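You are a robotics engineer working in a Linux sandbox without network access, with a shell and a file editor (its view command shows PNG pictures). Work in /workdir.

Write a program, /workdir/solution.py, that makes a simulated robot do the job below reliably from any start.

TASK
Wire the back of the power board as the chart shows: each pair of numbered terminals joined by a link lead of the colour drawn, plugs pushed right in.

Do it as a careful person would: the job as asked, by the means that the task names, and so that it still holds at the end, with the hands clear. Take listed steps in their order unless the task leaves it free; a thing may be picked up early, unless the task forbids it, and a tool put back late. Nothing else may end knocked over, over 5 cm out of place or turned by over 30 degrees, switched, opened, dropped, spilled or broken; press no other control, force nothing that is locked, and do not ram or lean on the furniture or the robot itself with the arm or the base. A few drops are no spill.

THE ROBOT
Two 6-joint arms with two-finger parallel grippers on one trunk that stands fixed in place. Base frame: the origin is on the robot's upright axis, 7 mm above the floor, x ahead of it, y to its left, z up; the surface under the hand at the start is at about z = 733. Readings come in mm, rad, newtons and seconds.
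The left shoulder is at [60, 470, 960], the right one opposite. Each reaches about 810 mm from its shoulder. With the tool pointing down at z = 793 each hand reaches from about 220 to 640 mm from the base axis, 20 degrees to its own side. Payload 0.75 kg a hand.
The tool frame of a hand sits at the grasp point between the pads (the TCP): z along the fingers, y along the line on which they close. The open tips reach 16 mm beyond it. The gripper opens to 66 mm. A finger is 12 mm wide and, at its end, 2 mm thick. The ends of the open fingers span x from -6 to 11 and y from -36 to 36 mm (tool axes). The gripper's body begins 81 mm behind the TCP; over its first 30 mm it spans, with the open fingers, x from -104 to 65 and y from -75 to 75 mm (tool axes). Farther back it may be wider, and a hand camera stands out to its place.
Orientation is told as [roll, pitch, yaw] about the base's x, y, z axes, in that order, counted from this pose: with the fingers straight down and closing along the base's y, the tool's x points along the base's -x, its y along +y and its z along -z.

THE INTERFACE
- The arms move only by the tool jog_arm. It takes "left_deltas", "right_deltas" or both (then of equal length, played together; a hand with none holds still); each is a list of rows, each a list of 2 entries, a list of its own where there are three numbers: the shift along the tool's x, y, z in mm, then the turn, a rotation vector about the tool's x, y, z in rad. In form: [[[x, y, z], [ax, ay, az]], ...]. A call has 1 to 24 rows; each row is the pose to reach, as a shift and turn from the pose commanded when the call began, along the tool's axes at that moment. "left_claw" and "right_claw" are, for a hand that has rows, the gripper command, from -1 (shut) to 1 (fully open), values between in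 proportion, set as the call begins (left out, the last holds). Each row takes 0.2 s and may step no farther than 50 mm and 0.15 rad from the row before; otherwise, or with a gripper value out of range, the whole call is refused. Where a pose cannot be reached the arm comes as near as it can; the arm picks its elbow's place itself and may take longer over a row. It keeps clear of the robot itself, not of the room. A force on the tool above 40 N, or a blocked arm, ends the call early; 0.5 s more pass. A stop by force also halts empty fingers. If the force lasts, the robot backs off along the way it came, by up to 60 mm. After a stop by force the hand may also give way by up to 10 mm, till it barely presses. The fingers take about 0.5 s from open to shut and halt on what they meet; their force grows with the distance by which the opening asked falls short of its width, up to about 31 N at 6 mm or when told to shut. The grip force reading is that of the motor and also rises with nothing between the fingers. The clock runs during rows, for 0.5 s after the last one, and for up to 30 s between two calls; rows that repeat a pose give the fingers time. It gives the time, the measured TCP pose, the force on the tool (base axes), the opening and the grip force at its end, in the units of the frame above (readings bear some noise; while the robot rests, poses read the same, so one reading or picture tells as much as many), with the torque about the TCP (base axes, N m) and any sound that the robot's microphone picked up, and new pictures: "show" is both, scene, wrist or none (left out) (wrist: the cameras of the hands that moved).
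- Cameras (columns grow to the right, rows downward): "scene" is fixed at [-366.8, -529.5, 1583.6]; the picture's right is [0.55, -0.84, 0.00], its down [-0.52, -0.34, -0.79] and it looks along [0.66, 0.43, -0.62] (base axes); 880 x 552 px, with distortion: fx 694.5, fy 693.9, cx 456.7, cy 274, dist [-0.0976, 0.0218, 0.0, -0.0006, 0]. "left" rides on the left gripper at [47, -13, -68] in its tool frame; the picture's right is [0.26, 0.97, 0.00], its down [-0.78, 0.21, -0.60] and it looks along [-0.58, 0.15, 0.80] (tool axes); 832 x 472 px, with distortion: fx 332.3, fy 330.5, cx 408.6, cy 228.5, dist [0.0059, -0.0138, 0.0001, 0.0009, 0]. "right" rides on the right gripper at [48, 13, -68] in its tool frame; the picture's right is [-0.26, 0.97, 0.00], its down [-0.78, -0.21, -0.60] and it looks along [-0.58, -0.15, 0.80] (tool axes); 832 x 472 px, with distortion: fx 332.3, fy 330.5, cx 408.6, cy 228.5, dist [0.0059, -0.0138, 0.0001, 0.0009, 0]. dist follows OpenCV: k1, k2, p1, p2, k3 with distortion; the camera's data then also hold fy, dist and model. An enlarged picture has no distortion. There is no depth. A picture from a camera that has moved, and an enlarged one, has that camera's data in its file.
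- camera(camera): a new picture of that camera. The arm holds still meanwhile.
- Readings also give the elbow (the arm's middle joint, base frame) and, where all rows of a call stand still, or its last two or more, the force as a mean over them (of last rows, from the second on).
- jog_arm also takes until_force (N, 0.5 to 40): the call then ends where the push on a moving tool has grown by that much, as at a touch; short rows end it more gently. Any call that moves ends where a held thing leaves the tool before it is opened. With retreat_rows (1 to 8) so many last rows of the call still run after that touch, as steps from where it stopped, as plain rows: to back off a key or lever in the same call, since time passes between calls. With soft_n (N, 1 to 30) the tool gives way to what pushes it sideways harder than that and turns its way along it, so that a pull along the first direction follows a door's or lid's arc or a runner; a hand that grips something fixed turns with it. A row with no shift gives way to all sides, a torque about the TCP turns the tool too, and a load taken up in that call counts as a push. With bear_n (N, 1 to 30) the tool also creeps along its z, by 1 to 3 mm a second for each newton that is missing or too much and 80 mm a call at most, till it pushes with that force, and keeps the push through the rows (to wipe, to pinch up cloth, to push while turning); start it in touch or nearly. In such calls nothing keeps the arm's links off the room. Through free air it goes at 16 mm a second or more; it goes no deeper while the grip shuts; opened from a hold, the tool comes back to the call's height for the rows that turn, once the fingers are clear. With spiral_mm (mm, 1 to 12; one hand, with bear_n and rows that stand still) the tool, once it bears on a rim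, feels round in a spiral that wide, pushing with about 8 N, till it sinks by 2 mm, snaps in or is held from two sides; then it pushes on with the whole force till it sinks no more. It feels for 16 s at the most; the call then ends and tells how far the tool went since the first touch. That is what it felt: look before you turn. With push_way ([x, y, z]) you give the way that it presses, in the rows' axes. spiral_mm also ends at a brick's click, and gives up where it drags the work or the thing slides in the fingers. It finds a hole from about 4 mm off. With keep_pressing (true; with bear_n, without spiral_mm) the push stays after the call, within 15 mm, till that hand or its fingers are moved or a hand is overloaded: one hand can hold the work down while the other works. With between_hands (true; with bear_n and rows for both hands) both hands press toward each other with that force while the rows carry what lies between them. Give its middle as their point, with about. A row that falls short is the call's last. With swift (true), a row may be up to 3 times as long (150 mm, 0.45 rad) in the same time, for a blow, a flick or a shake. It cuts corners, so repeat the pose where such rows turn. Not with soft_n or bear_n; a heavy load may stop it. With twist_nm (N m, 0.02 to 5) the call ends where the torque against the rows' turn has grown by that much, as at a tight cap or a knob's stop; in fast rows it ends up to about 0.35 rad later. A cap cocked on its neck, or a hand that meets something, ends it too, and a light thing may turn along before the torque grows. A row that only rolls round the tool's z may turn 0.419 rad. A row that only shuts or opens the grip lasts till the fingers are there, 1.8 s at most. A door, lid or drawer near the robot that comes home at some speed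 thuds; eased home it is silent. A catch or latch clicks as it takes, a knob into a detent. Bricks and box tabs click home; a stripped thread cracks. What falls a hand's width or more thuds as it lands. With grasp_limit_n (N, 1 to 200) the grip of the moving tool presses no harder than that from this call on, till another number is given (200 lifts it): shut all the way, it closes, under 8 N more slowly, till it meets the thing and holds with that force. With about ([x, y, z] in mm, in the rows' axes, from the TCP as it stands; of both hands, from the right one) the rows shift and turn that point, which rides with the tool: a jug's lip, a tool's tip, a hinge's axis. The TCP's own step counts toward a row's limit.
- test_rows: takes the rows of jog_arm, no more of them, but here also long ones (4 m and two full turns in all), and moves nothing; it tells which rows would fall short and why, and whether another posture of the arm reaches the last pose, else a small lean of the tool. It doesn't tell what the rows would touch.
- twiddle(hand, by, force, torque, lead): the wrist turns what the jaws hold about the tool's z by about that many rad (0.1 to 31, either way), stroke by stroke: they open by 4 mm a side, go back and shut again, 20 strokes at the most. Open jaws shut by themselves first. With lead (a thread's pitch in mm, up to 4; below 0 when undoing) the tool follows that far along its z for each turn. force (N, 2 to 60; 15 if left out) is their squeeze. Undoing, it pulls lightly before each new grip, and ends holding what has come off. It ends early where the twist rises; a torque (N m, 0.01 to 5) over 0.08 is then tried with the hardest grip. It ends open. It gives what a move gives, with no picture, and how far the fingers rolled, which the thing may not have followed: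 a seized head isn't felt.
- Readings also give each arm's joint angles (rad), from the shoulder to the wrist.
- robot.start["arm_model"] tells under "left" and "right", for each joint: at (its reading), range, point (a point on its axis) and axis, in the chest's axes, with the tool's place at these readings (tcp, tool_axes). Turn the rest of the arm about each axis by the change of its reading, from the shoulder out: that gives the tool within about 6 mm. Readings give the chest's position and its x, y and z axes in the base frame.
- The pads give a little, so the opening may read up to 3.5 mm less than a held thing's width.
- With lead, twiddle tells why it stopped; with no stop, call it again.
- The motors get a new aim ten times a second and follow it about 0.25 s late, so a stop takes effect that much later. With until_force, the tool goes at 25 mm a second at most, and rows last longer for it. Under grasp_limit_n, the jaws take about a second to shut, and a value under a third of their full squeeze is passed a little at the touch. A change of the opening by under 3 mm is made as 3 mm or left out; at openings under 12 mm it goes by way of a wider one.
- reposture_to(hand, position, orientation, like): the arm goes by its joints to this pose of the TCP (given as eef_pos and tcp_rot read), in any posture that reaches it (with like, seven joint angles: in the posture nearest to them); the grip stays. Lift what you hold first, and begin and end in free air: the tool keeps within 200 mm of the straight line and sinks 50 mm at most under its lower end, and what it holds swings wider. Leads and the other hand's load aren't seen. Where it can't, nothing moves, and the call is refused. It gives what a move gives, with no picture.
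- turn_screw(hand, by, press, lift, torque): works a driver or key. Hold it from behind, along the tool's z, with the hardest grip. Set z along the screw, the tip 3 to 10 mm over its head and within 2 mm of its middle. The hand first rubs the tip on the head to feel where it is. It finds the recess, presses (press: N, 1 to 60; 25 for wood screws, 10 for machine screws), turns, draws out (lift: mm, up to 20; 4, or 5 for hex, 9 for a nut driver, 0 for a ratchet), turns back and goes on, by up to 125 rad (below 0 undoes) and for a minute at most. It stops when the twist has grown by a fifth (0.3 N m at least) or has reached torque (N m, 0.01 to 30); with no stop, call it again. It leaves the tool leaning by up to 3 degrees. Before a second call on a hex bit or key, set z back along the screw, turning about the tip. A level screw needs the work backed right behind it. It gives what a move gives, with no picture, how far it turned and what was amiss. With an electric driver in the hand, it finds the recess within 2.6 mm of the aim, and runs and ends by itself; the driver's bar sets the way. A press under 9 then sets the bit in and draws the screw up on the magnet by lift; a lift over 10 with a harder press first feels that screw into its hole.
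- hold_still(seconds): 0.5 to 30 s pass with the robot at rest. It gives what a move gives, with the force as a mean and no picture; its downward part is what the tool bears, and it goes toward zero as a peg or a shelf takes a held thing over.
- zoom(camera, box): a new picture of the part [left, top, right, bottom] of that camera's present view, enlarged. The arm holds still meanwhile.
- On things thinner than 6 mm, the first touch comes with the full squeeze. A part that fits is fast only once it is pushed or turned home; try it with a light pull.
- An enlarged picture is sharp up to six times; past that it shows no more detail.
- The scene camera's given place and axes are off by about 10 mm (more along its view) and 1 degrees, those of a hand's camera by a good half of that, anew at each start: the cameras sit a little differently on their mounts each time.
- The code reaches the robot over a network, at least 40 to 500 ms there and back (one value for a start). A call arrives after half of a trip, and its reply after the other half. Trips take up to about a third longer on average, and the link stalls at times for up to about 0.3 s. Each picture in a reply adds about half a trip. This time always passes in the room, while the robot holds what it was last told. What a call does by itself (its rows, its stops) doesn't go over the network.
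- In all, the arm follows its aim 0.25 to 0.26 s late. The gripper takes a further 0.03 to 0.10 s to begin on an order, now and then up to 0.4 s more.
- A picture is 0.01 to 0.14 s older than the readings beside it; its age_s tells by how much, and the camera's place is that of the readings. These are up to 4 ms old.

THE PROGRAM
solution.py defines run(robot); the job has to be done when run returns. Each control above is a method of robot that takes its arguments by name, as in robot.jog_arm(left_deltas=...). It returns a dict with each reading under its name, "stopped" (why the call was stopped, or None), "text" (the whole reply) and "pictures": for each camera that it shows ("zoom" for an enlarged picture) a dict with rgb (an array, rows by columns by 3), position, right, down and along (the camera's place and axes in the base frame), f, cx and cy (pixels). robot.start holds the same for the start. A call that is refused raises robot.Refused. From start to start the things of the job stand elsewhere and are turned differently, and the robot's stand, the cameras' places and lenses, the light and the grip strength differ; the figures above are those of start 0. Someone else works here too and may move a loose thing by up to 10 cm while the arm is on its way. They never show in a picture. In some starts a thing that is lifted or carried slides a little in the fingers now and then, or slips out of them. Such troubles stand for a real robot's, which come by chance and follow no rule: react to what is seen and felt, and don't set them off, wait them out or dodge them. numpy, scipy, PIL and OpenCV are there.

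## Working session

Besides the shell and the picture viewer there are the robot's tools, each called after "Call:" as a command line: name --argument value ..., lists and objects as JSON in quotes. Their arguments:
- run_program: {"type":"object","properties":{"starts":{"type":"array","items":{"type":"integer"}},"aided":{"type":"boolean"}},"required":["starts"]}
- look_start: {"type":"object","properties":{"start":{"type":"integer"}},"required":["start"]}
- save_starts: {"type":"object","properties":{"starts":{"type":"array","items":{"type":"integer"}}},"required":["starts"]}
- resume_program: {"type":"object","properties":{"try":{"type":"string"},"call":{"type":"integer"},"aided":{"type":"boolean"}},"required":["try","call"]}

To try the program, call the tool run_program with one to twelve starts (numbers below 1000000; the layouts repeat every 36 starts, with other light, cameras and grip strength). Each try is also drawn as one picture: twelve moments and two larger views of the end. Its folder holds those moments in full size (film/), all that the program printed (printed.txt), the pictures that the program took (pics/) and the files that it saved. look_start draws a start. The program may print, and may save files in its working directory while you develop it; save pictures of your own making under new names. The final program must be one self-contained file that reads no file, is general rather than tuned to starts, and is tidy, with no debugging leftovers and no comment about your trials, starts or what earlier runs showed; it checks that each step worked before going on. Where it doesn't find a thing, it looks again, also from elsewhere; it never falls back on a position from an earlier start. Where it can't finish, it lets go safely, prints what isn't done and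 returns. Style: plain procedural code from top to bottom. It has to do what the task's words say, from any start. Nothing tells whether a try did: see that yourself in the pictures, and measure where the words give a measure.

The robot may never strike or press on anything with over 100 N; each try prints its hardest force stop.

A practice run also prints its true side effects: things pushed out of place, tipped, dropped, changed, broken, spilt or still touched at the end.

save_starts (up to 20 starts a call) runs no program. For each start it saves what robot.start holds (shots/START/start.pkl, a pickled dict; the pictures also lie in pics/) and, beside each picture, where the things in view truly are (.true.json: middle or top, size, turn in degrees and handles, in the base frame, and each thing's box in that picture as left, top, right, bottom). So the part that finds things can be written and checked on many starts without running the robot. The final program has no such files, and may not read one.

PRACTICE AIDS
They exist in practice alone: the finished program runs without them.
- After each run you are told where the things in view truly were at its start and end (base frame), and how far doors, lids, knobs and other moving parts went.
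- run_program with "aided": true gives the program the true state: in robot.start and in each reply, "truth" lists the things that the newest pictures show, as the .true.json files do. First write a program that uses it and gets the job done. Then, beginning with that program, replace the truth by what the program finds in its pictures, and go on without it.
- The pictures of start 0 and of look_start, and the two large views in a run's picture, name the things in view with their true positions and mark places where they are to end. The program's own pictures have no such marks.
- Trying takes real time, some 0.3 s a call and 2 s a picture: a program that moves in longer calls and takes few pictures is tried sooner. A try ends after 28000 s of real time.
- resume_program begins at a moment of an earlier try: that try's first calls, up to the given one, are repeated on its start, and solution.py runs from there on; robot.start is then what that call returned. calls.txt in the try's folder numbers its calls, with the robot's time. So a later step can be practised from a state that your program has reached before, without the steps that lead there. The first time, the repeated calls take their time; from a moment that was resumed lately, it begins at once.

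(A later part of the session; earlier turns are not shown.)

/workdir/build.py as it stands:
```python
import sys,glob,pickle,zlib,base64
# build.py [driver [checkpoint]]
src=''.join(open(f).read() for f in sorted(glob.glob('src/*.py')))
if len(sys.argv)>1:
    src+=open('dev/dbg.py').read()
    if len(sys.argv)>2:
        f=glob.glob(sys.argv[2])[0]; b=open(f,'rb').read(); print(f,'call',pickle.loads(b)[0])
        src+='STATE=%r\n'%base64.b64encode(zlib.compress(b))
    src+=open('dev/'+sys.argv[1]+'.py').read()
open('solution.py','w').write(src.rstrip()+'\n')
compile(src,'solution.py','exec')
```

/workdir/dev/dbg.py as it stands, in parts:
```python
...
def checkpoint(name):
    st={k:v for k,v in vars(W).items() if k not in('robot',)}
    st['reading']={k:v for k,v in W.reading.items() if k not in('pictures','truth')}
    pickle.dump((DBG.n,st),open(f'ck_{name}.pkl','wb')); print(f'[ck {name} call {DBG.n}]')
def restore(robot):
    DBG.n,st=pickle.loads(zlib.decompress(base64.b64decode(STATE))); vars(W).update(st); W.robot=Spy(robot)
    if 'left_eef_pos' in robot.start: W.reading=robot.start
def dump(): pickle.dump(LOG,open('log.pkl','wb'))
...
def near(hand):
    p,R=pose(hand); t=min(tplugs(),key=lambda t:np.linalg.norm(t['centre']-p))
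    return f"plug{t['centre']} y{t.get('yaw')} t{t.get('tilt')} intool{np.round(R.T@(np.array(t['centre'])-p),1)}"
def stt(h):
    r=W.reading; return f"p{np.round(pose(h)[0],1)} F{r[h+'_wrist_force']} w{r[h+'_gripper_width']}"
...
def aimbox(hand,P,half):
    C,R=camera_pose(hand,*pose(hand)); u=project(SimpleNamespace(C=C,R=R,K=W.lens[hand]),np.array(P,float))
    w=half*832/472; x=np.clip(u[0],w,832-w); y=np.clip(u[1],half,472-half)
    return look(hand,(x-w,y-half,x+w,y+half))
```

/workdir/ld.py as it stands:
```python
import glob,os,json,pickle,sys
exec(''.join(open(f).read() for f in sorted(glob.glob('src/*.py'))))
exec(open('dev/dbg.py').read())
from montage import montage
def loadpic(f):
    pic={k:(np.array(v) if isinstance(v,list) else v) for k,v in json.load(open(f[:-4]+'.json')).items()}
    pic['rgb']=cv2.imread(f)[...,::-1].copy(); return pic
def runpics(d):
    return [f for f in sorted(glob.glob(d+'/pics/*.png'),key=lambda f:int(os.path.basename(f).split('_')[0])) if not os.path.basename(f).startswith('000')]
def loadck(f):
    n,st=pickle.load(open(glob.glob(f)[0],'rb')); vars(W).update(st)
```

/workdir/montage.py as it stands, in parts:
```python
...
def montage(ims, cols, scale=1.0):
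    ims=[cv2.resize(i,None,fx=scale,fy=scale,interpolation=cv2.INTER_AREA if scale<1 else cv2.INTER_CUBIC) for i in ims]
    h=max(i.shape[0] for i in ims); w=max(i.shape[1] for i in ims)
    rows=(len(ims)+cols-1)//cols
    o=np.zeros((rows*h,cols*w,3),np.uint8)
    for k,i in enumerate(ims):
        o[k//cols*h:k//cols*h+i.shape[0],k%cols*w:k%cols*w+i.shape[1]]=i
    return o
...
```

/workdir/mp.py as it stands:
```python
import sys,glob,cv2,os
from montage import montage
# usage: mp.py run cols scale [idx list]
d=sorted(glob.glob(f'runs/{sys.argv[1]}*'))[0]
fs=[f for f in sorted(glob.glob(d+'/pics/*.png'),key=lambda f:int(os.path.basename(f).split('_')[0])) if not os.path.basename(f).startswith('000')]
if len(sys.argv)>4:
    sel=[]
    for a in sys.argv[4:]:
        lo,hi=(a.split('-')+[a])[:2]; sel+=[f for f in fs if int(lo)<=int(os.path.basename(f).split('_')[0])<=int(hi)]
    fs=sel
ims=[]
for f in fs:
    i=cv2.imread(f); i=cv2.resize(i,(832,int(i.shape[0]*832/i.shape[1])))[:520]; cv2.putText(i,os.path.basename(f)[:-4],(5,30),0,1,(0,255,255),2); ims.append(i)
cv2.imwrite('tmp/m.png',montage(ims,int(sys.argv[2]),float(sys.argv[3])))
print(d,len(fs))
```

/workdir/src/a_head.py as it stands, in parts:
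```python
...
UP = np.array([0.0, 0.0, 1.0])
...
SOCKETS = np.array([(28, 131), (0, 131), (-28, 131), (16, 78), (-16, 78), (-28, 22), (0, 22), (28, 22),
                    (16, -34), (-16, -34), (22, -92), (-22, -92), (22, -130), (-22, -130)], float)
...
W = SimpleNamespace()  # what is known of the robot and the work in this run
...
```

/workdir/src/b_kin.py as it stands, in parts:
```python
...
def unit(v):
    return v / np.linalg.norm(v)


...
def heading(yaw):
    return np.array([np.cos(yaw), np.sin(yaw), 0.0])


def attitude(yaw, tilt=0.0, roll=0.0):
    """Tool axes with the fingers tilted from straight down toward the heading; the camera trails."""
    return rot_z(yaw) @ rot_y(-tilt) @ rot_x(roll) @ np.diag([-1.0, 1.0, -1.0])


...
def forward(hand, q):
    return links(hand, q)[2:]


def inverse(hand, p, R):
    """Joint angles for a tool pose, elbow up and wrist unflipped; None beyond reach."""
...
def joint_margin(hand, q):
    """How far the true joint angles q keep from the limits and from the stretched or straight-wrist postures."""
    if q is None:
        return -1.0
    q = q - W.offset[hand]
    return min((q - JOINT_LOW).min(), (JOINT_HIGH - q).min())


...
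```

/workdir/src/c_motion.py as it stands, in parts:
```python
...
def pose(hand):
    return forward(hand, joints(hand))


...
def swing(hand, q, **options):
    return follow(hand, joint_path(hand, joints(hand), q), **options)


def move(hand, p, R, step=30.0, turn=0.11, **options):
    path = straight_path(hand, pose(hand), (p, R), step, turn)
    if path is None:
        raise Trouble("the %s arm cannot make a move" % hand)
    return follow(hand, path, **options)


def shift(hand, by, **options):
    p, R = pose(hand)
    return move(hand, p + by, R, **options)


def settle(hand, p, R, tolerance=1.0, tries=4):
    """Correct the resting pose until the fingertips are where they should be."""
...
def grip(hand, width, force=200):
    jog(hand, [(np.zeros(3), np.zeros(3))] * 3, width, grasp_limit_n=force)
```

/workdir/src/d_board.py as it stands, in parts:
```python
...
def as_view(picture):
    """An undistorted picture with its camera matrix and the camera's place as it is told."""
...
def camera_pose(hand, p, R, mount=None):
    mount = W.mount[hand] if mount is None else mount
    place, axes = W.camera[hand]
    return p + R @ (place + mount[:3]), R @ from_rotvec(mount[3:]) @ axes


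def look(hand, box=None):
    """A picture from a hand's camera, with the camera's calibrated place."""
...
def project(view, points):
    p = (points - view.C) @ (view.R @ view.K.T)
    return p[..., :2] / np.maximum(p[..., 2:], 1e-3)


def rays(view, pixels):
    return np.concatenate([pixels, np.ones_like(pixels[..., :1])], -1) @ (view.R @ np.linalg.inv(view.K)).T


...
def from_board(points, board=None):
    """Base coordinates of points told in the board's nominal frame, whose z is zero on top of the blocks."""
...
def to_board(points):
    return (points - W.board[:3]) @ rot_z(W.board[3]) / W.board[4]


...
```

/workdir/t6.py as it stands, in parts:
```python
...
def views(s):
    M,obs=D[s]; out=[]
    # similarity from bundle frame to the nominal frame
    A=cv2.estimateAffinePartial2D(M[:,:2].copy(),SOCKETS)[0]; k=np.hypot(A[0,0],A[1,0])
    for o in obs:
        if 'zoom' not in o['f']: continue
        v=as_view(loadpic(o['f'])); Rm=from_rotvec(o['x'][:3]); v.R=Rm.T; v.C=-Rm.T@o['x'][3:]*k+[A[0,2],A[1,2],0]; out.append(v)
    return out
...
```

```bash
cd /workdir && ls shots/1 shots/1/pics && cat shots/1/pics/*scene.true.json | head -c 2500; cat t6.py; cat montage.py
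```

```text
shots/1:
pics
start.pkl

shots/1/pics:
000_left.json
000_left.png
000_left.true.json
000_right.json
000_right.png
000_right.true.json
000_scene.json
000_scene.png
000_scene.true.json
{"time_s": 0.0, "things": [{"name": "yellow link lead", "centre": [718.0, 501.0, 732.0], "corners": [[660.0, 507.0, 735.0], [755.0, 474.0, 732.0], [763.0, 497.0, 732.0], [672.0, 537.0, 735.0]], "top_z": 735.0, "box": [251, 339, 294, 377]}, {"name": "yellow link plug", "centre": [652.0, 546.0, 735.0], "size": [10.0, 10.0, 49.0], "yaw": 67.0, "tilt": 90, "foot_top_z": [730.0, 740.0], "box": [268, 375, 280, 397]}, {"name": "yellow link plug", "centre": [639.0, 516.0, 735.0], "size": [10.0, 10.0, 49.0], "yaw": 67.0, "tilt": 90, "foot_top_z": [730.0, 740.0], "box": [291, 369, 305, 390]}, {"name": "green link lead", "centre": [478.0, 468.0, 744.0], "corners": [[385.0, 470.0, 747.0], [389.0, 437.0, 747.0], [553.0, 467.0, 744.0], [551.0, 494.0, 744.0]], "top_z": 747.0, "box": [356, 379, 488, 435]}, {"name": "green link plug", "centre": [363.0, 466.0, 747.0], "size": [10.0, 10.0, 49.0], "yaw": 99.0, "tilt": 90, "foot_top_z": [742.0, 752.0], "box": [473, 431, 514, 448]}, {"name": "green link plug", "centre": [367.0, 435.0, 747.0], "size": [10.0, 10.0, 49.0], "yaw": 95.0, "tilt": 90, "foot_top_z": [742.0, 752.0], "box": [488, 415, 527, 433]}, {"name": "red link lead", "centre": [461.0, 403.0, 744.0], "corners": [[412.0, 427.0, 747.0], [418.0, 363.0, 747.0], [500.0, 396.0, 744.0], [495.0, 422.0, 744.0]], "top_z": 747.0, "box": [429, 370, 507, 407]}, {"name": "red link plug", "centre": [390.0, 425.0, 747.0], "size": [10.0, 10.0, 49.0], "yaw": 95.0, "tilt": 90, "foot_top_z": [742.0, 752.0], "box": [478, 404, 516, 420]}, {"name": "red link plug", "centre": [396.0, 355.0, 747.0], "size": [10.0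, 10.0, 49.0], "yaw": 110.0, "tilt": 90, "foot_top_z": [742.0, 752.0], "box": [507, 378, 545, 389]}, {"name": "black link lead", "centre": [490.0, 338.0, 744.0], "corners": [[402.0, 333.0, 747.0], [420.0, 253.0, 747.0], [564.0, 369.0, 744.0], [546.0, 388.0, 744.0]], "top_z": 747.0, "box": [414, 343, 553, 375]}, {"name": "black link plug", "centre": [379.0, 329.0, 747.0], "size": [10.0, 10.0, 49.0], "yaw": 100.0, "tilt": 90, "foot_top_z": [742.0, 752.0], "box": [530, 371, 568, 385]}, {"name": "black link plug", "centre": [400.0, 241.0, 747.0], "size": [10.0, 10.0, 49.0], "yaw": 121.0, "tilt": 90, "foot_top_z": [742.0, 752.0], "box": [553, 340, 590, 349]}, {"name": "yellow link lead", "centre": [594.0, -442.0, 732.0], "corners": [[528.0, -419.0, 735.0], [554.0, -486.0, 735.0], [634.0, -449.0, 732.0], [630.0, -418.0, 732.0]], "top_z": 735.0, "box": [635, 188, 681, 202]}, {"name": "yelloexec(open('ld.py').read())
D=pickle.load(open('tmp/ba.pkl','rb'))
def views(s):
    M,obs=D[s]; out=[]
    # similarity from bundle frame to the nominal frame
    A=cv2.estimateAffinePartial2D(M[:,:2].copy(),SOCKETS)[0]; k=np.hypot(A[0,0],A[1,0])
    for o in obs:
        if 'zoom' not in o['f']: continue
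        v=as_view(loadpic(o['f'])); Rm=from_rotvec(o['x'][:3]); v.R=Rm.T; v.C=-Rm.T@o['x'][3:]*k+[A[0,2],A[1,2],0]; out.append(v)
    return out
if __name__=='__main__':
  V=views(12); ims=[]
  for z in (0,-20,-26,-38):
    st=np.array([top_view(v,np.array([-100.,-190,z]),(950,450),0.4) for v in V]).astype(np.float32)
    st[st.max(3)<45]=np.nan
    im=np.nan_to_num(np.nanmedian(st,0)).astype(np.uint8)[...,::-1].copy()
    for x in range(-100,81,20): cv2.line(im,(int((x+100)/.4),0),(int((x+100)/.4),12),(255,0,0)); cv2.putText(im,str(x),(int((x+100)/.4)-8,24),0,.35,(255,0,0))
    for y in range(-180,181,20): cv2.line(im,(0,int((y+190)/.4)),(12,int((y+190)/.4)),(255,0,0)); cv2.putText(im,str(y),(14,int((y+190)/.4)+4),0,.35,(255,0,0))
    ims.append(im)
  cv2.imwrite('tmp/m.png',montage(ims,4))
import sys, cv2, numpy as np
def montage(ims, cols, scale=1.0):
    ims=[cv2.resize(i,None,fx=scale,fy=scale,interpolation=cv2.INTER_AREA if scale<1 else cv2.INTER_CUBIC) for i in ims]
    h=max(i.shape[0] for i in ims); w=max(i.shape[1] for i in ims)
    rows=(len(ims)+cols-1)//cols
    o=np.zeros((rows*h,cols*w,3),np.uint8)
    for k,i in enumerate(ims):
        o[k//cols*h:k//cols*h+i.shape[0],k%cols*w:k%cols*w+i.shape[1]]=i
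    return o
if __name__=='__main__':
    out,cols,scale=sys.argv[1],int(sys.argv[2]),float(sys.argv[3])
    ims=[]
    for f in sys.argv[4:]:
        i=cv2.imread(f); cv2.putText(i,f[-28:],(5,20),0,0.6,(0,255,255),2); ims.append(i)
    cv2.imwrite(out,montage(ims,cols,scale))
```

View /workdir/shots/1/pics/000_scene.png

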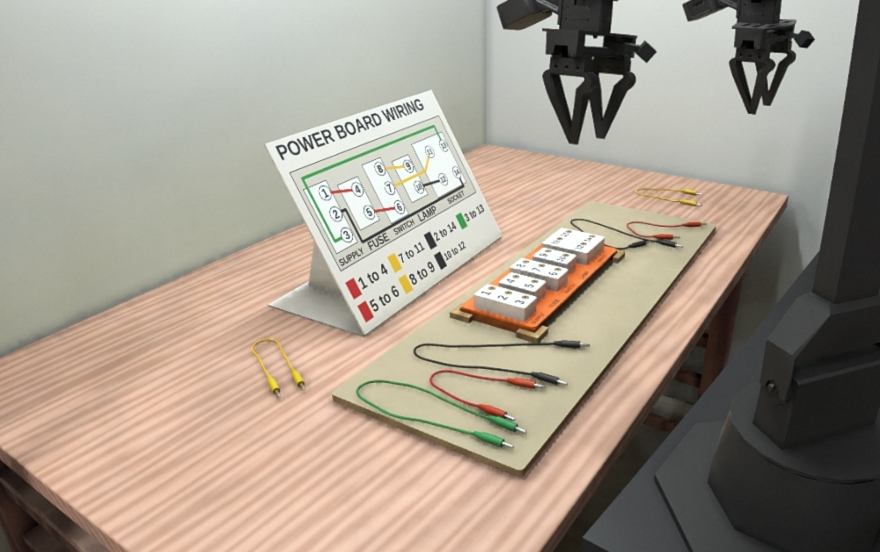

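```bash
cd /workdir && cat > t7.py <<'E'
exec(open('t6.py').read().split("if __name__")[0])
V=views(12); ims=[]
for P in ([-66,145,-30],[-66,-135,-30]):
    P=np.array(P,float); c=[]
    for v in V:
        u=project(v,P); d=np.linalg.norm(v.C-P); H,Wd=v.rgb.shape[:2]
        if 60<u[0]<Wd-60 and 60<u[1]<H*0.62 and (P-v.C)@v.R[:,2]>0: c.append((d,v))
    c.sort(key=lambda a:a[0])
    for d,v in c[:4]:
        z=unit(P-v.C); x=unit(np.cross(z,UP)); R=np.stack([x,np.cross(z,x),z],1); f=d*5.5
        K=np.array([[f,0,200],[0,f,200],[0,0,1]])
        im=cv2.warpPerspective(v.rgb,K@R.T@v.R@np.linalg.inv(v.K),(400,400),flags=cv2.INTER_CUBIC)[...,::-1].copy()
        cv2.putText(im,str(np.round(v.C-P)),(5,15),0,.5,(255,0,0)); ims.append(im)
cv2.imwrite('tmp/m.png',montage(ims,4))
E
python3 t7.py
```

```text
(no output)
```

View /workdir/tmp/m.png

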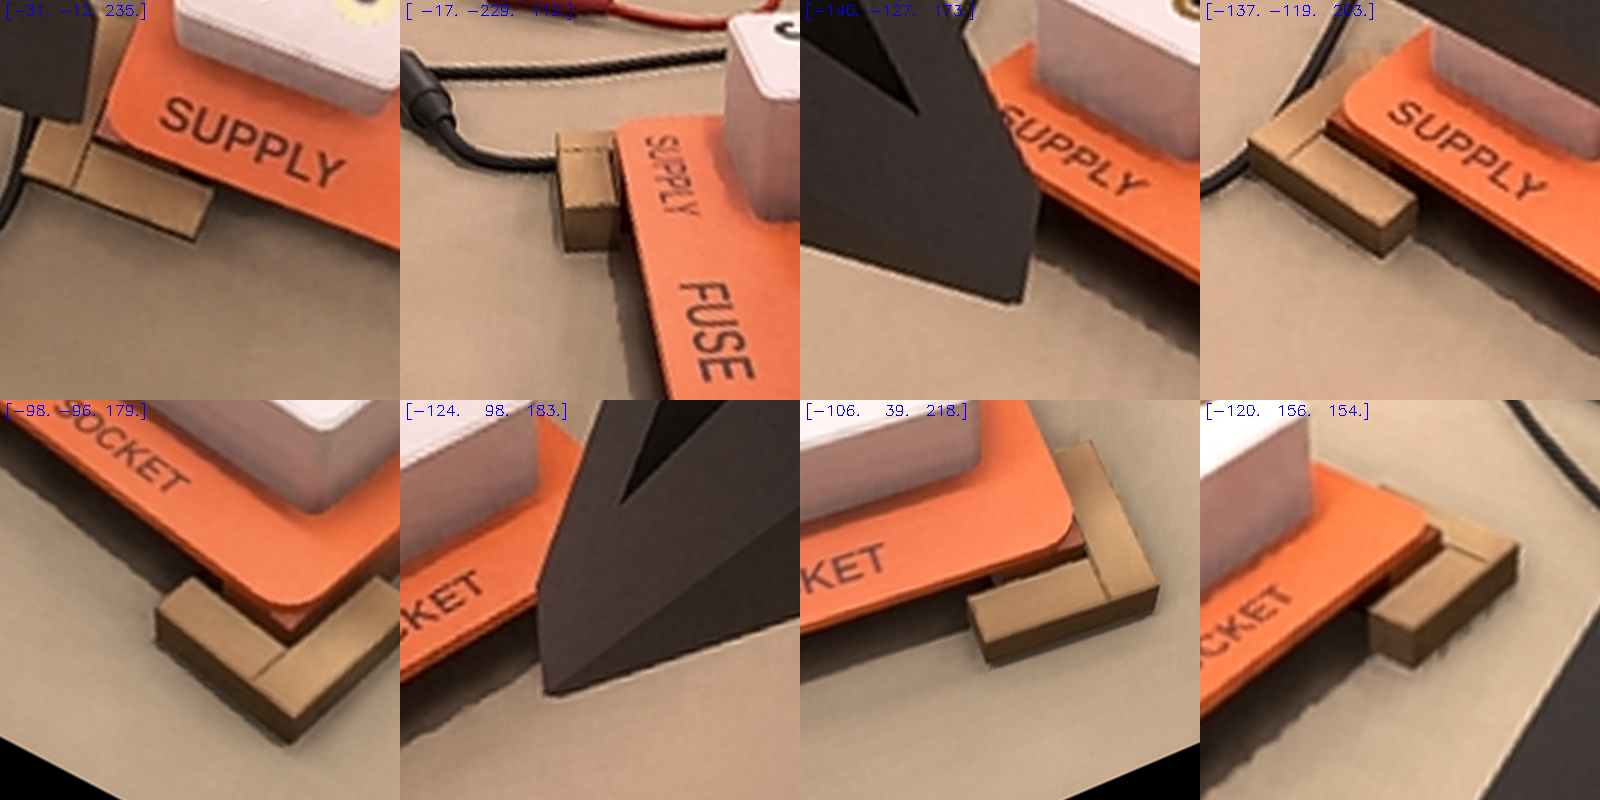

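```bash
cd /workdir && cat >> t7.py <<'E'
cams=[]
for P in ([-66,145,-30],[-66,-135,-30]):
    P=np.array(P,float); c=[]
    for v in V:
        u=project(v,P); d=np.linalg.norm(v.C-P); H,Wd=v.rgb.shape[:2]
        if 60<u[0]<Wd-60 and 60<u[1]<H*0.62 and (P-v.C)@v.R[:,2]>0: c.append((d,v))
    c.sort(key=lambda a:a[0])
    for d,v in c[:4]:
        z=unit(P-v.C); x=unit(np.cross(z,UP)); R=np.stack([x,np.cross(z,x),z],1); f=d*5.5
        cams.append(SimpleNamespace(C=v.C,R=R,K=np.array([[f,0,200],[0,f,200],[0,0,1]])))
def tri(*pts):
    A=np.zeros((3,3)); b=np.zeros(3)
    for u,v in pts:
        c=cams[u//400+4*(v//400)]; d=unit(rays(c,np.array([u%400,v%400.]))); M=np.eye(3)-np.outer(d,d); A+=M; b+=M@c.C
    return np.linalg.solve(A,b)
print('L out top',tri((197,240),(563,207),(1380,232)))
print('L in top',tri((215,193),(618,205),(1417,200)))
print('L out bot',tri((565,251),(1381,257)))
print('L corner top',tri((20,168),(1247,140)))
print('R out top',tri((155,607),(985,630),(1412,625)))
print('R in top',tri((193,577),(968,597),(1369,610)))
print('R out bot',tri((157,640),(990,662),(1410,666)))
print('R corner top',tri((290,712),(1160,585),(1519,548)))
print('R side end',tri((1090,437),(1385,487)) )
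E
python3 t7.py
```

```text
L out top [-73.14 143.06 -30.52]
L in top [-63.42 142.97 -30.36]
L out bot [-72.48 144.02 -39.66]
L corner top [-72.2  178.18 -32.01]
R out top [ -72.05 -130.3   -29.73]
R in top [ -62.85 -129.92  -30.71]
R out bot [ -72.51 -130.45  -39.81]
R corner top [ -72.95 -163.09  -30.48]
R side end [ -38.9  -164.13  -30.99]
```

```bash
cd /workdir && cat runs/009_start1/printed.txt | head -40; python3 -c "
exec(open('ld.py').read()); loadck('runs/009_start1/ck_held.pkl'); print(W.board, W.mount, from_board([-69,141,-35]))
for t in (0.3,0.5):
  for p in ([230,20,860],[240,60,870],[260,-20,860]):
    q=inverse('right',np.array(p,float),attitude(0.3,t)); print(p,t,q,joint_margin('right',q))
"
```

```text
p[398.6 241.7 785.7] F[3.2, -2.4, -2.8] w30.0
p[399.9 240.3 764.5] F[-0.8, 0.0, -1.2] w30.2
14 p[400.2 241.  762.4] F[0.2, 0.6, 2.2] w30.0
11 p[399.8 240.8 757.6] F[0.3, 0.1, 4.7] w29.9
8 p[400.6 240.4 757.5] F[-2.2, 0.7, 8.5] w29.5
5 p[401.  240.  757.2] F[-7.5, 4.6, 21.0] w28.9
p[401.1 239.8 757.4] F[-2.5, 1.9, 15.8] w29.1
p[401.5 240.8 757.5] F[-1.9, 1.7, 12.5] w8.6 plug[408.0, 231.0, 747.0] y120.0 t91 intool[ -0.4 -11.7  10.6]
p[398.1 243.1 805.7] F[-0.2, 0.0, -4.1] w8.5 plug[404.0, 233.0, 795.0] y119.0 t91 intool[  0.2 -11.8  10.5]
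[ck held call 70]
p[416.8 146.3 778.5] F[-3.8, 2.1, 3.0] w8.5 plug[427.0, 131.0, 769.0] y27.0 t34 intool[ 0.  10.1 18. ]
[ck tilted call 74]
2 [0.06 0.12 1.01] p[416.1 146.5 773.4] F[-4.9, 1.3, 3.3] w9.0
-1 [ 0.47 -0.88  1.55] p[416.5 145.5 771. ] F[-3.3, 0.2, 5.8] w9.0
-4 [-0.02 -3.24  2.32] p[416.  143.2 768.7] F[-3.2, -0.2, 7.0] w9.0
58 22 p[415.5 148.4 768.7] F[4.8, -4.7, -0.7] w8.8 [-0.51 -2.05 -0.74] plug[425.0, 133.0, 760.0] y26.0 t45 intool[-0.6  9.6 17.6]
58 10 p[413.2 155.3 768.8] F[3.7, -4.7, -2.3] w8.8 [-2.77 -0.31 -2.2 ] plug[423.0, 140.0, 760.0] y26.0 t45 intool[-0.7  9.9 17.6]
58 0 p[414.3 162.3 768.6] F[3.6, -4.0, -3.2] w8.8 [-1.68  2.12 -2.76] plug[424.0, 147.0, 760.0] y27.0 t45 intool[-1.1  9.7 17.5]
45 0 p[418.6 164.3 770.2] F[-1.3, 0.6, -4.6] w8.8 [ 2.56  5.84 -3.28] plug[429.0, 151.0, 760.0] y21.0 t58 intool[-2.3 10.3 16.7]
30 0 p[415.3 156.4 775. ] F[1.2, -0.2, -5.0] w8.8 [-0.72  0.35 -0.4 ] plug[425.0, 147.0, 763.0] y11.0 t73 intool[-2.2  9.7 15.1]
p[416.1 155.7 806.7] F[2.2, -1.9, -3.6] w8.5 plug[425.0, 146.0, 795.0] y12.0 t73 intool[-2.6  8.8 15. ]
[ck piv call 91]
[527.48 106.56 778.15   0.13   0.99] {'left': array([ 4.26, -3.54, -0.85,  0.01,  0.01, -0.  ]), 'right': array([-1.35,  3.47,  3.53,  0.  ,  0.01, -0.  ])} [441.52 235.46 743.6 ]
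[230, 20, 860] 0.3 [ 1.33  0.58  1.43 -0.31  1.    1.19] 0.5909464824411969
[240, 60, 870] 0.3 [ 1.33  0.71  1.16 -0.28  1.13  1.14] 0.4629472347117295
[260, -20, 860] 0.3 [ 1.25  0.49  1.59 -0.31  0.91  1.12] 0.6665558478684692
[230, 20, 860] 0.5 [ 1.4   0.55  1.54 -0.58  0.9   1.44] 0.6199902737484768
[240, 60, 870] 0.5 [ 1.4   0.66  1.3  -0.53  1.    1.35] 0.5067610085774726
[260, -20, 860] 0.5 [ 1.32  0.46  1.7  -0.61  0.8   1.41] 0.5563591756619848
```

```bash
cd /workdir && cat >> dev/dbg.py <<'E'
rad=np.radians
def watch(hand,P,az,el,dist):
    """put a camera so that it sees P from azimuth az, elevation el"""
    best=None; rng=np.random.default_rng(0)
    for k in range(3000):
        R=attitude(az+rng.uniform(-.6,.6),rng.uniform(-.3,1.0),rng.uniform(-.3,.3)); C=P-dist*(heading(az)*np.cos(el)-UP*np.sin(el))
        c0,A=camera_pose(hand,np.zeros(3),R); p=C-c0; x,y,z=A.T@(P-C)
        if z<=0 or abs(x/z)>.6 or not -.55<y/z<-.15 or p[2]<W.top+45: continue
        q=inverse(hand,p,R); m=joint_margin(hand,q)
        if m>0.05 and(best is None or m>best[0]): best=(m,q)
    if best is None: print('no watch pose'); return
    swing(hand,best[1],width=66)
E
cat > dev/e8.py <<'E'
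def run(robot):
    restore(robot); h='left'
    yaw=W.board[3]-np.pi/2; tip=from_board([-69,141,-35]); out=heading(yaw); G=np.array([4,0,11.5]); L=24
    def PP(tilt,lean,gap=0,dz=0):
        R=attitude(yaw,rad(tilt)); g=tip+L*(out*np.sin(rad(lean))+UP*np.cos(rad(lean)))+UP*dz+out*gap
        return g-R@G,R
    watch('right',tip+UP*15,0.25,0.55,230)
    swing(h,inverse(h,*PP(45,45,6,70))); move(h,*PP(45,45,6,15)); settle(h,*PP(45,45,6,15)); move(h,*PP(45,45,6,0)); settle(h,*PP(45,45,6,0)); print(stt(h),near(h))
    aimbox('right',tip+UP*15,60); look(h)
    checkpoint('atwall')
    grip(h,0,10)
    for tilt,lean,gap in [(45,45,0),(45,25,-1),(45,0,-2),(25,0,-2)]:
        n=PP(tilt,lean,gap); move(h,*n,step=3,turn=.05)
        aimbox('right',tip+UP*15,60); print(tilt,lean,stt(h),pose(h)[0]-n[0],near(h))
    look(h); grip(h,0); shift(h,out*3); shift(h,UP*30); look(h); print(stt(h),near(h))
    checkpoint('piv'); dump()
E
python3 build.py e8 runs/009_start1/ck_held.pkl
```

```text
runs/009_start1/ck_held.pkl call 70
```

Call:
resume_program --try "009_start1" --call 70 --aided true

```text
start 1: the program ran to its end; ended at 131 s after 26 calls; force stops 0; side effects: pw black1 b is still touched; picture: runs/010_start1/film.png
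truly, at the start (base frame, mm): yellow link lead middle [718.0, 501.0, 732.0]; yellow link plug middle [652.0, 546.0, 735.0], turned 67.0 degrees; yellow link plug middle [639.0, 516.0, 735.0], turned 67.0 degrees; green link lead middle [478.0, 468.0, 744.0]; green link plug middle [363.0, 466.0, 747.0], turned 99.0 degrees; green link plug middle [367.0, 435.0, 747.0], turned 95.0 degrees; red link lead middle [461.0, 403.0, 744.0]; red link plug middle [390.0, 425.0, 747.0], turned 95.0 degrees; red link plug middle [396.0, 355.0, 747.0], turned 110.0 degrees; black link lead middle [490.0, 338.0, 744.0]; black link plug middle [379.0, 329.0, 747.0], turned 100.0 degrees; black link plug middle [400.0, 241.0, 747.0], turned 121.0 degrees; yellow link lead middle [594.0, -442.0, 732.0]; yellow link plug middle [505.0, -420.0, 735.0], turned 94.0 degrees; yellow link plug middle [531.0, -487.0, 735.0], turned 93.0 degrees; black link lead middle [562.0, -141.0, 744.0]
truly, at the end (base frame, mm): yellow link lead middle [718.0, 501.0, 732.0]; yellow link plug middle [652.0, 546.0, 735.0], turned 67.0 degrees; yellow link plug middle [639.0, 516.0, 735.0], turned 67.0 degrees; green link lead middle [478.0, 468.0, 744.0]; green link plug middle [363.0, 466.0, 747.0], turned 100.0 degrees; green link plug middle [367.0, 435.0, 747.0], turned 94.0 degrees; red link lead middle [462.0, 403.0, 744.0]; red link plug middle [390.0, 425.0, 747.0], turned 95.0 degrees; red link plug middle [397.0, 355.0, 747.0], turned 111.0 degrees; black link lead middle [497.0, 286.0, 772.0]; black link plug middle [378.0, 336.0, 747.0], turned 103.0 degrees; black link plug middle [457.0, 237.0, 794.0], turned 7.0 degrees; yellow link lead middle [594.0, -442.0, 732.0]; yellow link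 plug middle [505.0, -420.0, 735.0], turned 94.0 degrees; yellow link plug middle [531.0, -487.0, 735.0], turned 93.0 degrees; black link lead middle [563.0, -141.0, 744.0]
no watch pose
p[445.3 214.5 775. ] F[2.5, -7.3, 20.6] w8.5 plug[456.0, 201.0, 767.0] y23.0 t63 intool[-4.6  8.9 16.1]
[ck atwall call 82]
45 45 p[443.7 216.6 774.9] F[8.7, -13.4, 17.5] w8.8 [ 0.6  -7.25  3.36] plug[454.0, 203.0, 767.0] y23.0 t63 intool[-4.6  8.6 16.1]
45 25 p[430.9 235.1 763.9] F[6.0, -11.9, 0.8] w9.4 [-11.16   3.43 -12.44] plug[442.0, 219.0, 756.0] y16.0 t73 intool[-7.4  9.3 17.5]
45 0 p[434.9 250.2 770.1] F[1.5, -5.1, -1.8] w8.8 [-5.69  7.48 -8.49] plug[446.0, 233.0, 762.0] y19.0 t72 intool[-7.9  8.9 18.5]
25 0 p[436.6 248.4 771.1] F[-7.2, 0.7, -3.6] w8.8 [-4.46  9.73 -8.65] plug[448.0, 236.0, 761.0] y6.0 t92 intool[-8.9  9.5 14.7]
p[446.  249.9 803.4] F[1.7, -0.4, -4.1] w8.5 plug[457.0, 237.0, 794.0] y7.0 t92 intool[-9.5  8.7 14.4]
[ck piv call 96]
```

```bash
cd /workdir && python3 mp.py 010 3 0.6
```

```text
runs/010_start1 9
```

View /workdir/tmp/m.png

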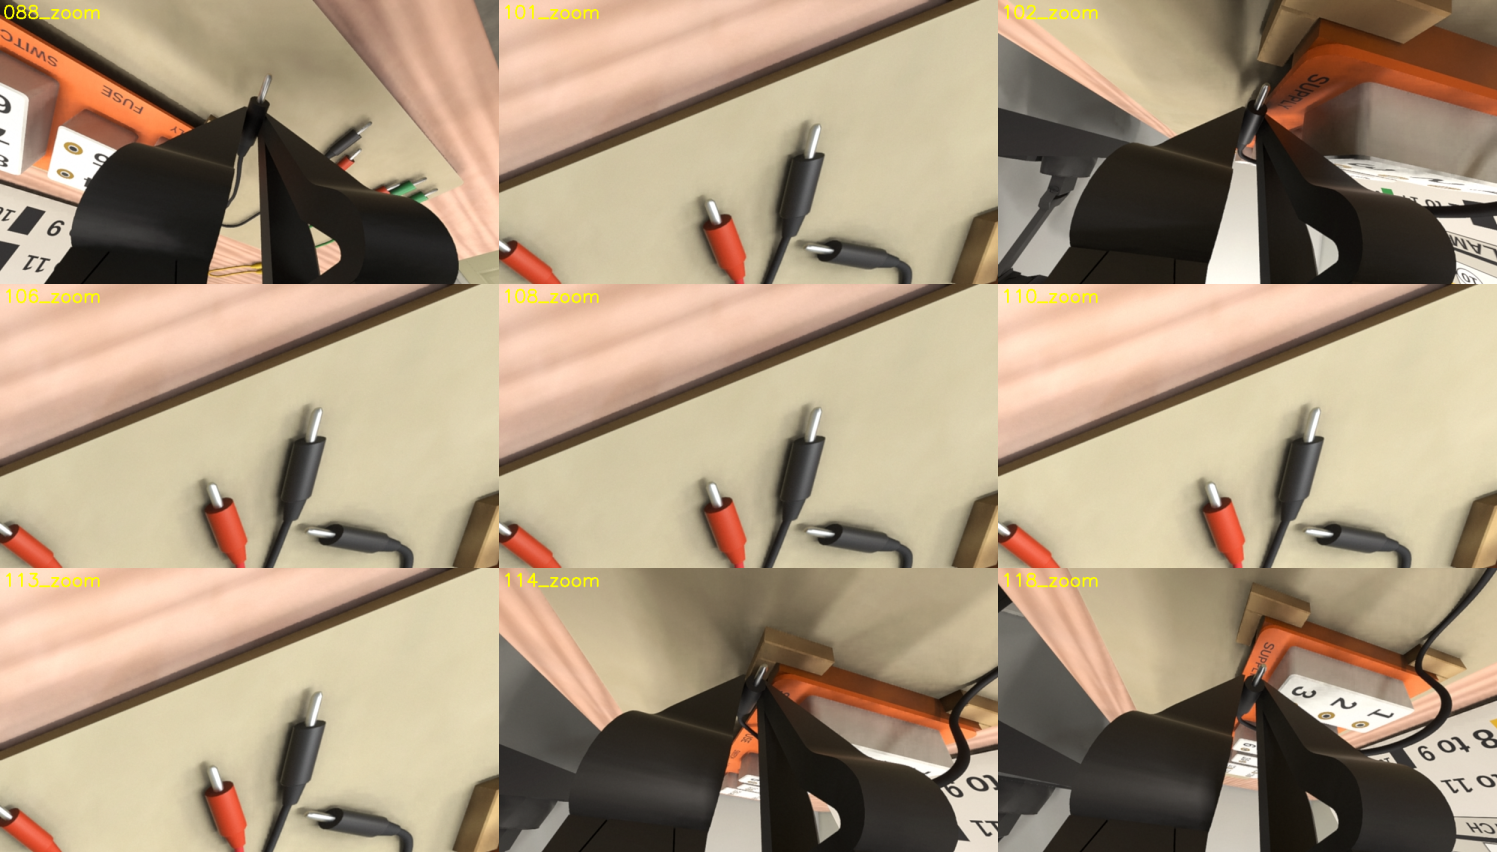

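```bash
cd /workdir && cat >> ld.py <<'E'
def pview(f,hand):
    """view with calibrated pose, from the saved picture"""
    v=as_view(loadpic(f)); place,axes=W.camera[hand]; R=v.R@axes.T; p=v.C-R@place
    v.motors=inverse(hand,p,R); v.hand=hand; v.tool=forward(hand,v.motors+W.offset[hand]); v.C,v.R=camera_pose(hand,*v.tool); return v
def poly(im,v,P,col=(0,255,0),closed=True):
    u=project(v,np.array(P,float)); cv2.polylines(im,[np.round(u*16).astype(np.int32)],closed,col,1,cv2.LINE_AA,4)
def dot(im,v,P,col=(0,0,255)):
    for u in np.atleast_2d(project(v,np.array(P,float))): cv2.circle(im,tuple(np.round(u*16).astype(int)),32,col,-1,cv2.LINE_AA,4)
def drawboard(im,v):
    for s,y in((1,143),(-1,-130)):
        for z in(-30,-40): poly(im,v,from_board([[-73,y,z],[-63,y,z],[-63,y+24*s,z],[-39,y+24*s,z],[-39,y+34*s,z],[-73,y+34*s,z]]))
    poly(im,v,from_board([[-62,-153,-23],[62,-153,-23],[62,167,-23],[-62,167,-23]]),(255,0,0)); dot(im,v,from_board(SOCKETS))
E
cat > t8.py <<'E'
exec(open('ld.py').read()); loadck('runs/009_start1/ck_held.pkl'); ims=[]
for n in ('102','118'):
    v=pview(f'runs/010_start1/pics/{n}_zoom.png','left'); im=v.rgb[...,::-1].copy(); drawboard(im,v); p,R=v.tool
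    for y in(-4.3,4.3): poly(im,v,p+np.array([[-6,y,15.5],[6,y,15.5],[6,y,0],[-6,y,0]])@R.T,(0,255,255))
    poly(im,v,p+np.array([[-20,0,11.5],[28,0,11.5]])@R.T,(255,0,255))
    print(im.shape,to_board(p)); h,w=im.shape[:2]; ims.append(im[:int(h*.7),int(w*.3):int(w*.8)])
cv2.imwrite('tmp/m.png',montage(ims,2,1.4))
E
python3 t8.py
```

```text
(474, 832, 3) [-68.13 119.63  -3.11]
(474, 832, 3) [-62.73 155.38  26.11]
```

View /workdir/tmp/m.png

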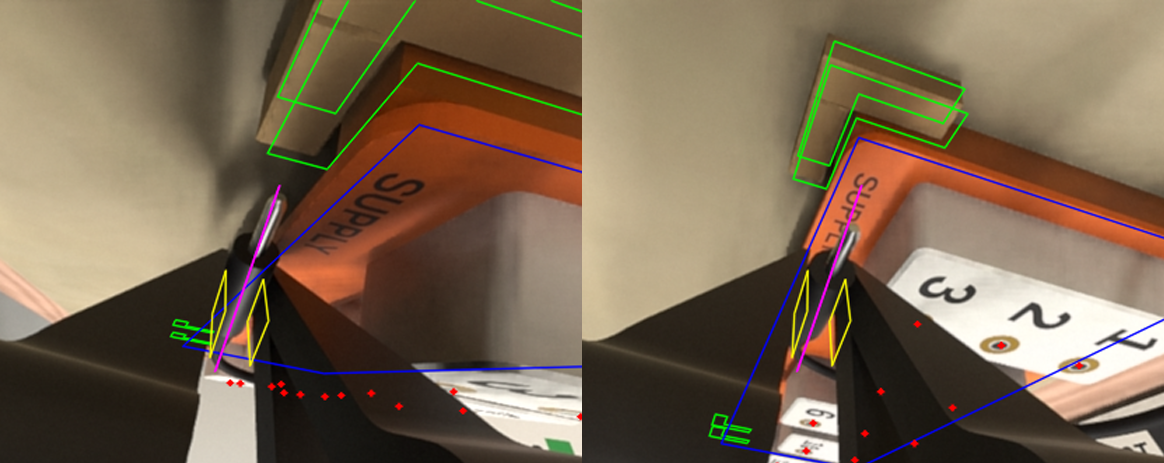

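```bash
cd /workdir && python3 - <<'E'
s=open('dev/dbg.py').read()
i=s.index('def watch(')
s=s[:i]+'''def watch(hand,P,az,el,dist,go=True):
    """put a camera so that it sees P from about azimuth az, elevation el"""
    best=None; rng=np.random.default_rng(0)
    for k in range(6000):
        s=rng.uniform()**2; a,e,d=az+s*rng.uniform(-1,1),el+s*rng.uniform(-.1,.4),dist+s*rng.uniform(0,200)
        cost=abs(a-az)+abs(e-el)+(d-dist)/400
        if best is not None and cost>best[0]: continue
        R=attitude(a+rng.uniform(-.6,.6),rng.uniform(-.3,1.3),rng.uniform(-.3,.3)); C=P-d*(heading(a)*np.cos(e)-UP*np.sin(e))
        c0,A=camera_pose(hand,np.zeros(3),R); p=C-c0; x,y,z=A.T@(P-C)
        if z<=0 or abs(x/z)>.6 or not -.55<y/z<-.15 or p[2]<W.top+45: continue
        body=p+np.array([[65,0,-81],[65,0,-200],[0,0,-270]])@R.T
        if (body[:,2]<np.where(body[:,0]<220,870,810)).any(): continue
        q=inverse(hand,p,R)
        if joint_margin(hand,q)>0.05: best=(cost,q,(a,e,d))
    if best is None: print('no watch pose'); return
    print('watch',np.array(best[2]))
    if go: swing(hand,best[1],width=66)
'''
open('dev/dbg.py','w').write(s)
E
cat > dev/e9.py <<'E'
def run(robot):
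    restore(robot); h='left'; P=np.array([420,110,900.])
    watch('right',P+UP*40,0.9,0.05,260)
    for yaw in (0.9-np.pi/2,0.9):
        swing(h,inverse(h,P,attitude(yaw))); print(stt(h),near(h)); aimbox('right',P+UP*50,120); aimbox('right',P,45)
        checkpoint('v%d'%(yaw>0))
    look(h)
    dump()
E
python3 build.py e9 runs/009_start1/ck_held.pkl
```

```text
runs/009_start1/ck_held.pkl call 70
```

Call:
resume_program --try "009_start1" --call 70 --aided true

```text
start 1: the program ran to its end; ended at 118 s after 9 calls; force stops 0; side effects: pw black1 b is still touched; picture: runs/011_start1/film.png
truly, at the start (base frame, mm): yellow link lead middle [718.0, 501.0, 732.0]; yellow link plug middle [652.0, 546.0, 735.0], turned 67.0 degrees; yellow link plug middle [639.0, 516.0, 735.0], turned 67.0 degrees; green link lead middle [478.0, 468.0, 744.0]; green link plug middle [363.0, 466.0, 747.0], turned 99.0 degrees; green link plug middle [367.0, 435.0, 747.0], turned 95.0 degrees; red link lead middle [461.0, 403.0, 744.0]; red link plug middle [390.0, 425.0, 747.0], turned 95.0 degrees; red link plug middle [396.0, 355.0, 747.0], turned 110.0 degrees; black link lead middle [490.0, 338.0, 744.0]; black link plug middle [379.0, 329.0, 747.0], turned 100.0 degrees; black link plug middle [400.0, 241.0, 747.0], turned 121.0 degrees; yellow link lead middle [594.0, -442.0, 732.0]; yellow link plug middle [505.0, -420.0, 735.0], turned 94.0 degrees; yellow link plug middle [531.0, -487.0, 735.0], turned 93.0 degrees; black link lead middle [562.0, -141.0, 744.0]
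truly, at the end (base frame, mm): yellow link lead middle [718.0, 501.0, 732.0]; yellow link plug middle [652.0, 546.0, 735.0], turned 67.0 degrees; yellow link plug middle [639.0, 516.0, 735.0], turned 67.0 degrees; green link lead middle [478.0, 468.0, 744.0]; green link plug middle [363.0, 466.0, 747.0], turned 100.0 degrees; green link plug middle [367.0, 435.0, 747.0], turned 95.0 degrees; red link lead middle [461.0, 403.0, 744.0]; red link plug middle [390.0, 425.0, 747.0], turned 95.0 degrees; red link plug middle [396.0, 355.0, 747.0], turned 110.0 degrees; black link lead middle [486.0, 220.0, 806.0]; black link plug middle [387.0, 321.0, 747.0], turned 53.0 degrees; black link plug middle [427.0, 97.0, 890.0], turned 140.0 degrees; yellow link lead middle [594.0, -442.0, 732.0]; yellow link plug middle [505.0, -420.0, 735.0], turned 94.0 degrees; yellow link plug middle [531.0, -487.0, 735.0], turned 93.0 degrees; black link lead middle [563.0, -141.0, 744.0]
watch [  0.9    0.05 260.  ]
p[418.9 109.5 902.6] F[-5.1, 5.8, 0.0] w8.5 plug[422.0, 104.0, 892.0] y50.0 t92 intool[-5.8 -2.4 10.6]
[ck v0 call 75]
p[423.7 108.8 900.9] F[0.2, 0.0, 0.9] w8.5 plug[428.0, 97.0, 890.0] y140.0 t92 intool[  6.6 -10.6  11.1]
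[ck v1 call 78]
```

```bash
cd /workdir && cat > t8.py <<'E'
exec(open('ld.py').read()); loadck('runs/009_start1/ck_held.pkl'); ims=[]
fs=runpics('runs/011_start1'); print(fs)
for k,f in enumerate(fs[1:5]):
    loadck('runs/011_start1/ck_v%d.pkl'%(k//2)); p,R=pose('left')
    v=pview(f,'right'); ax=0 if k<2 else 1
    a,b,s=(130,(-160,40),0.35) if k%2==0 else (40,(-40,25),0.115)
    u,w=np.meshgrid(np.arange(-a,a,s),np.arange(*b,s)); P=p+u[...,None]*R[:,ax]+w[...,None]*R[:,2]
    m=project(v,P).astype(np.float32); im=cv2.remap(v.rgb[...,::-1],m[...,0],m[...,1],cv2.INTER_LINEAR)
    im=(255*(im/255.)**0.6).astype(np.uint8); st=20 if k%2==0 else 10
    for x in range(-120,121,st): cv2.line(im,(int((x+a)/s),0),(int((x+a)/s),999),(255,0,0) if x else (0,0,255)); cv2.putText(im,str(x),(int((x+a)/s),12),0,.4,(0,255,255))
    for z in range(-160,41,st): cv2.line(im,(0,int((z-b[0])/s)),(999,int((z-b[0])/s)),(255,0,0) if z else (0,0,255)); cv2.putText(im,str(z),(0,int((z-b[0])/s)),0,.4,(0,255,255))
    ims.append(im); print(R.T@(v.C-p))
cv2.imwrite('tmp/m.png',montage(ims,2))
E
python3 t8.py
```

```text
['runs/011_start1/pics/089_zoom.png', 'runs/011_start1/pics/094_zoom.png', 'runs/011_start1/pics/095_zoom.png', 'runs/011_start1/pics/098_zoom.png', 'runs/011_start1/pics/099_zoom.png', 'runs/011_start1/pics/100_zoom.png']
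[  -0.24 -262.41  -45.78]
[  -0.24 -262.41  -45.78]
[264.91   3.08 -47.3 ]
[264.91   3.08 -47.3 ]
```

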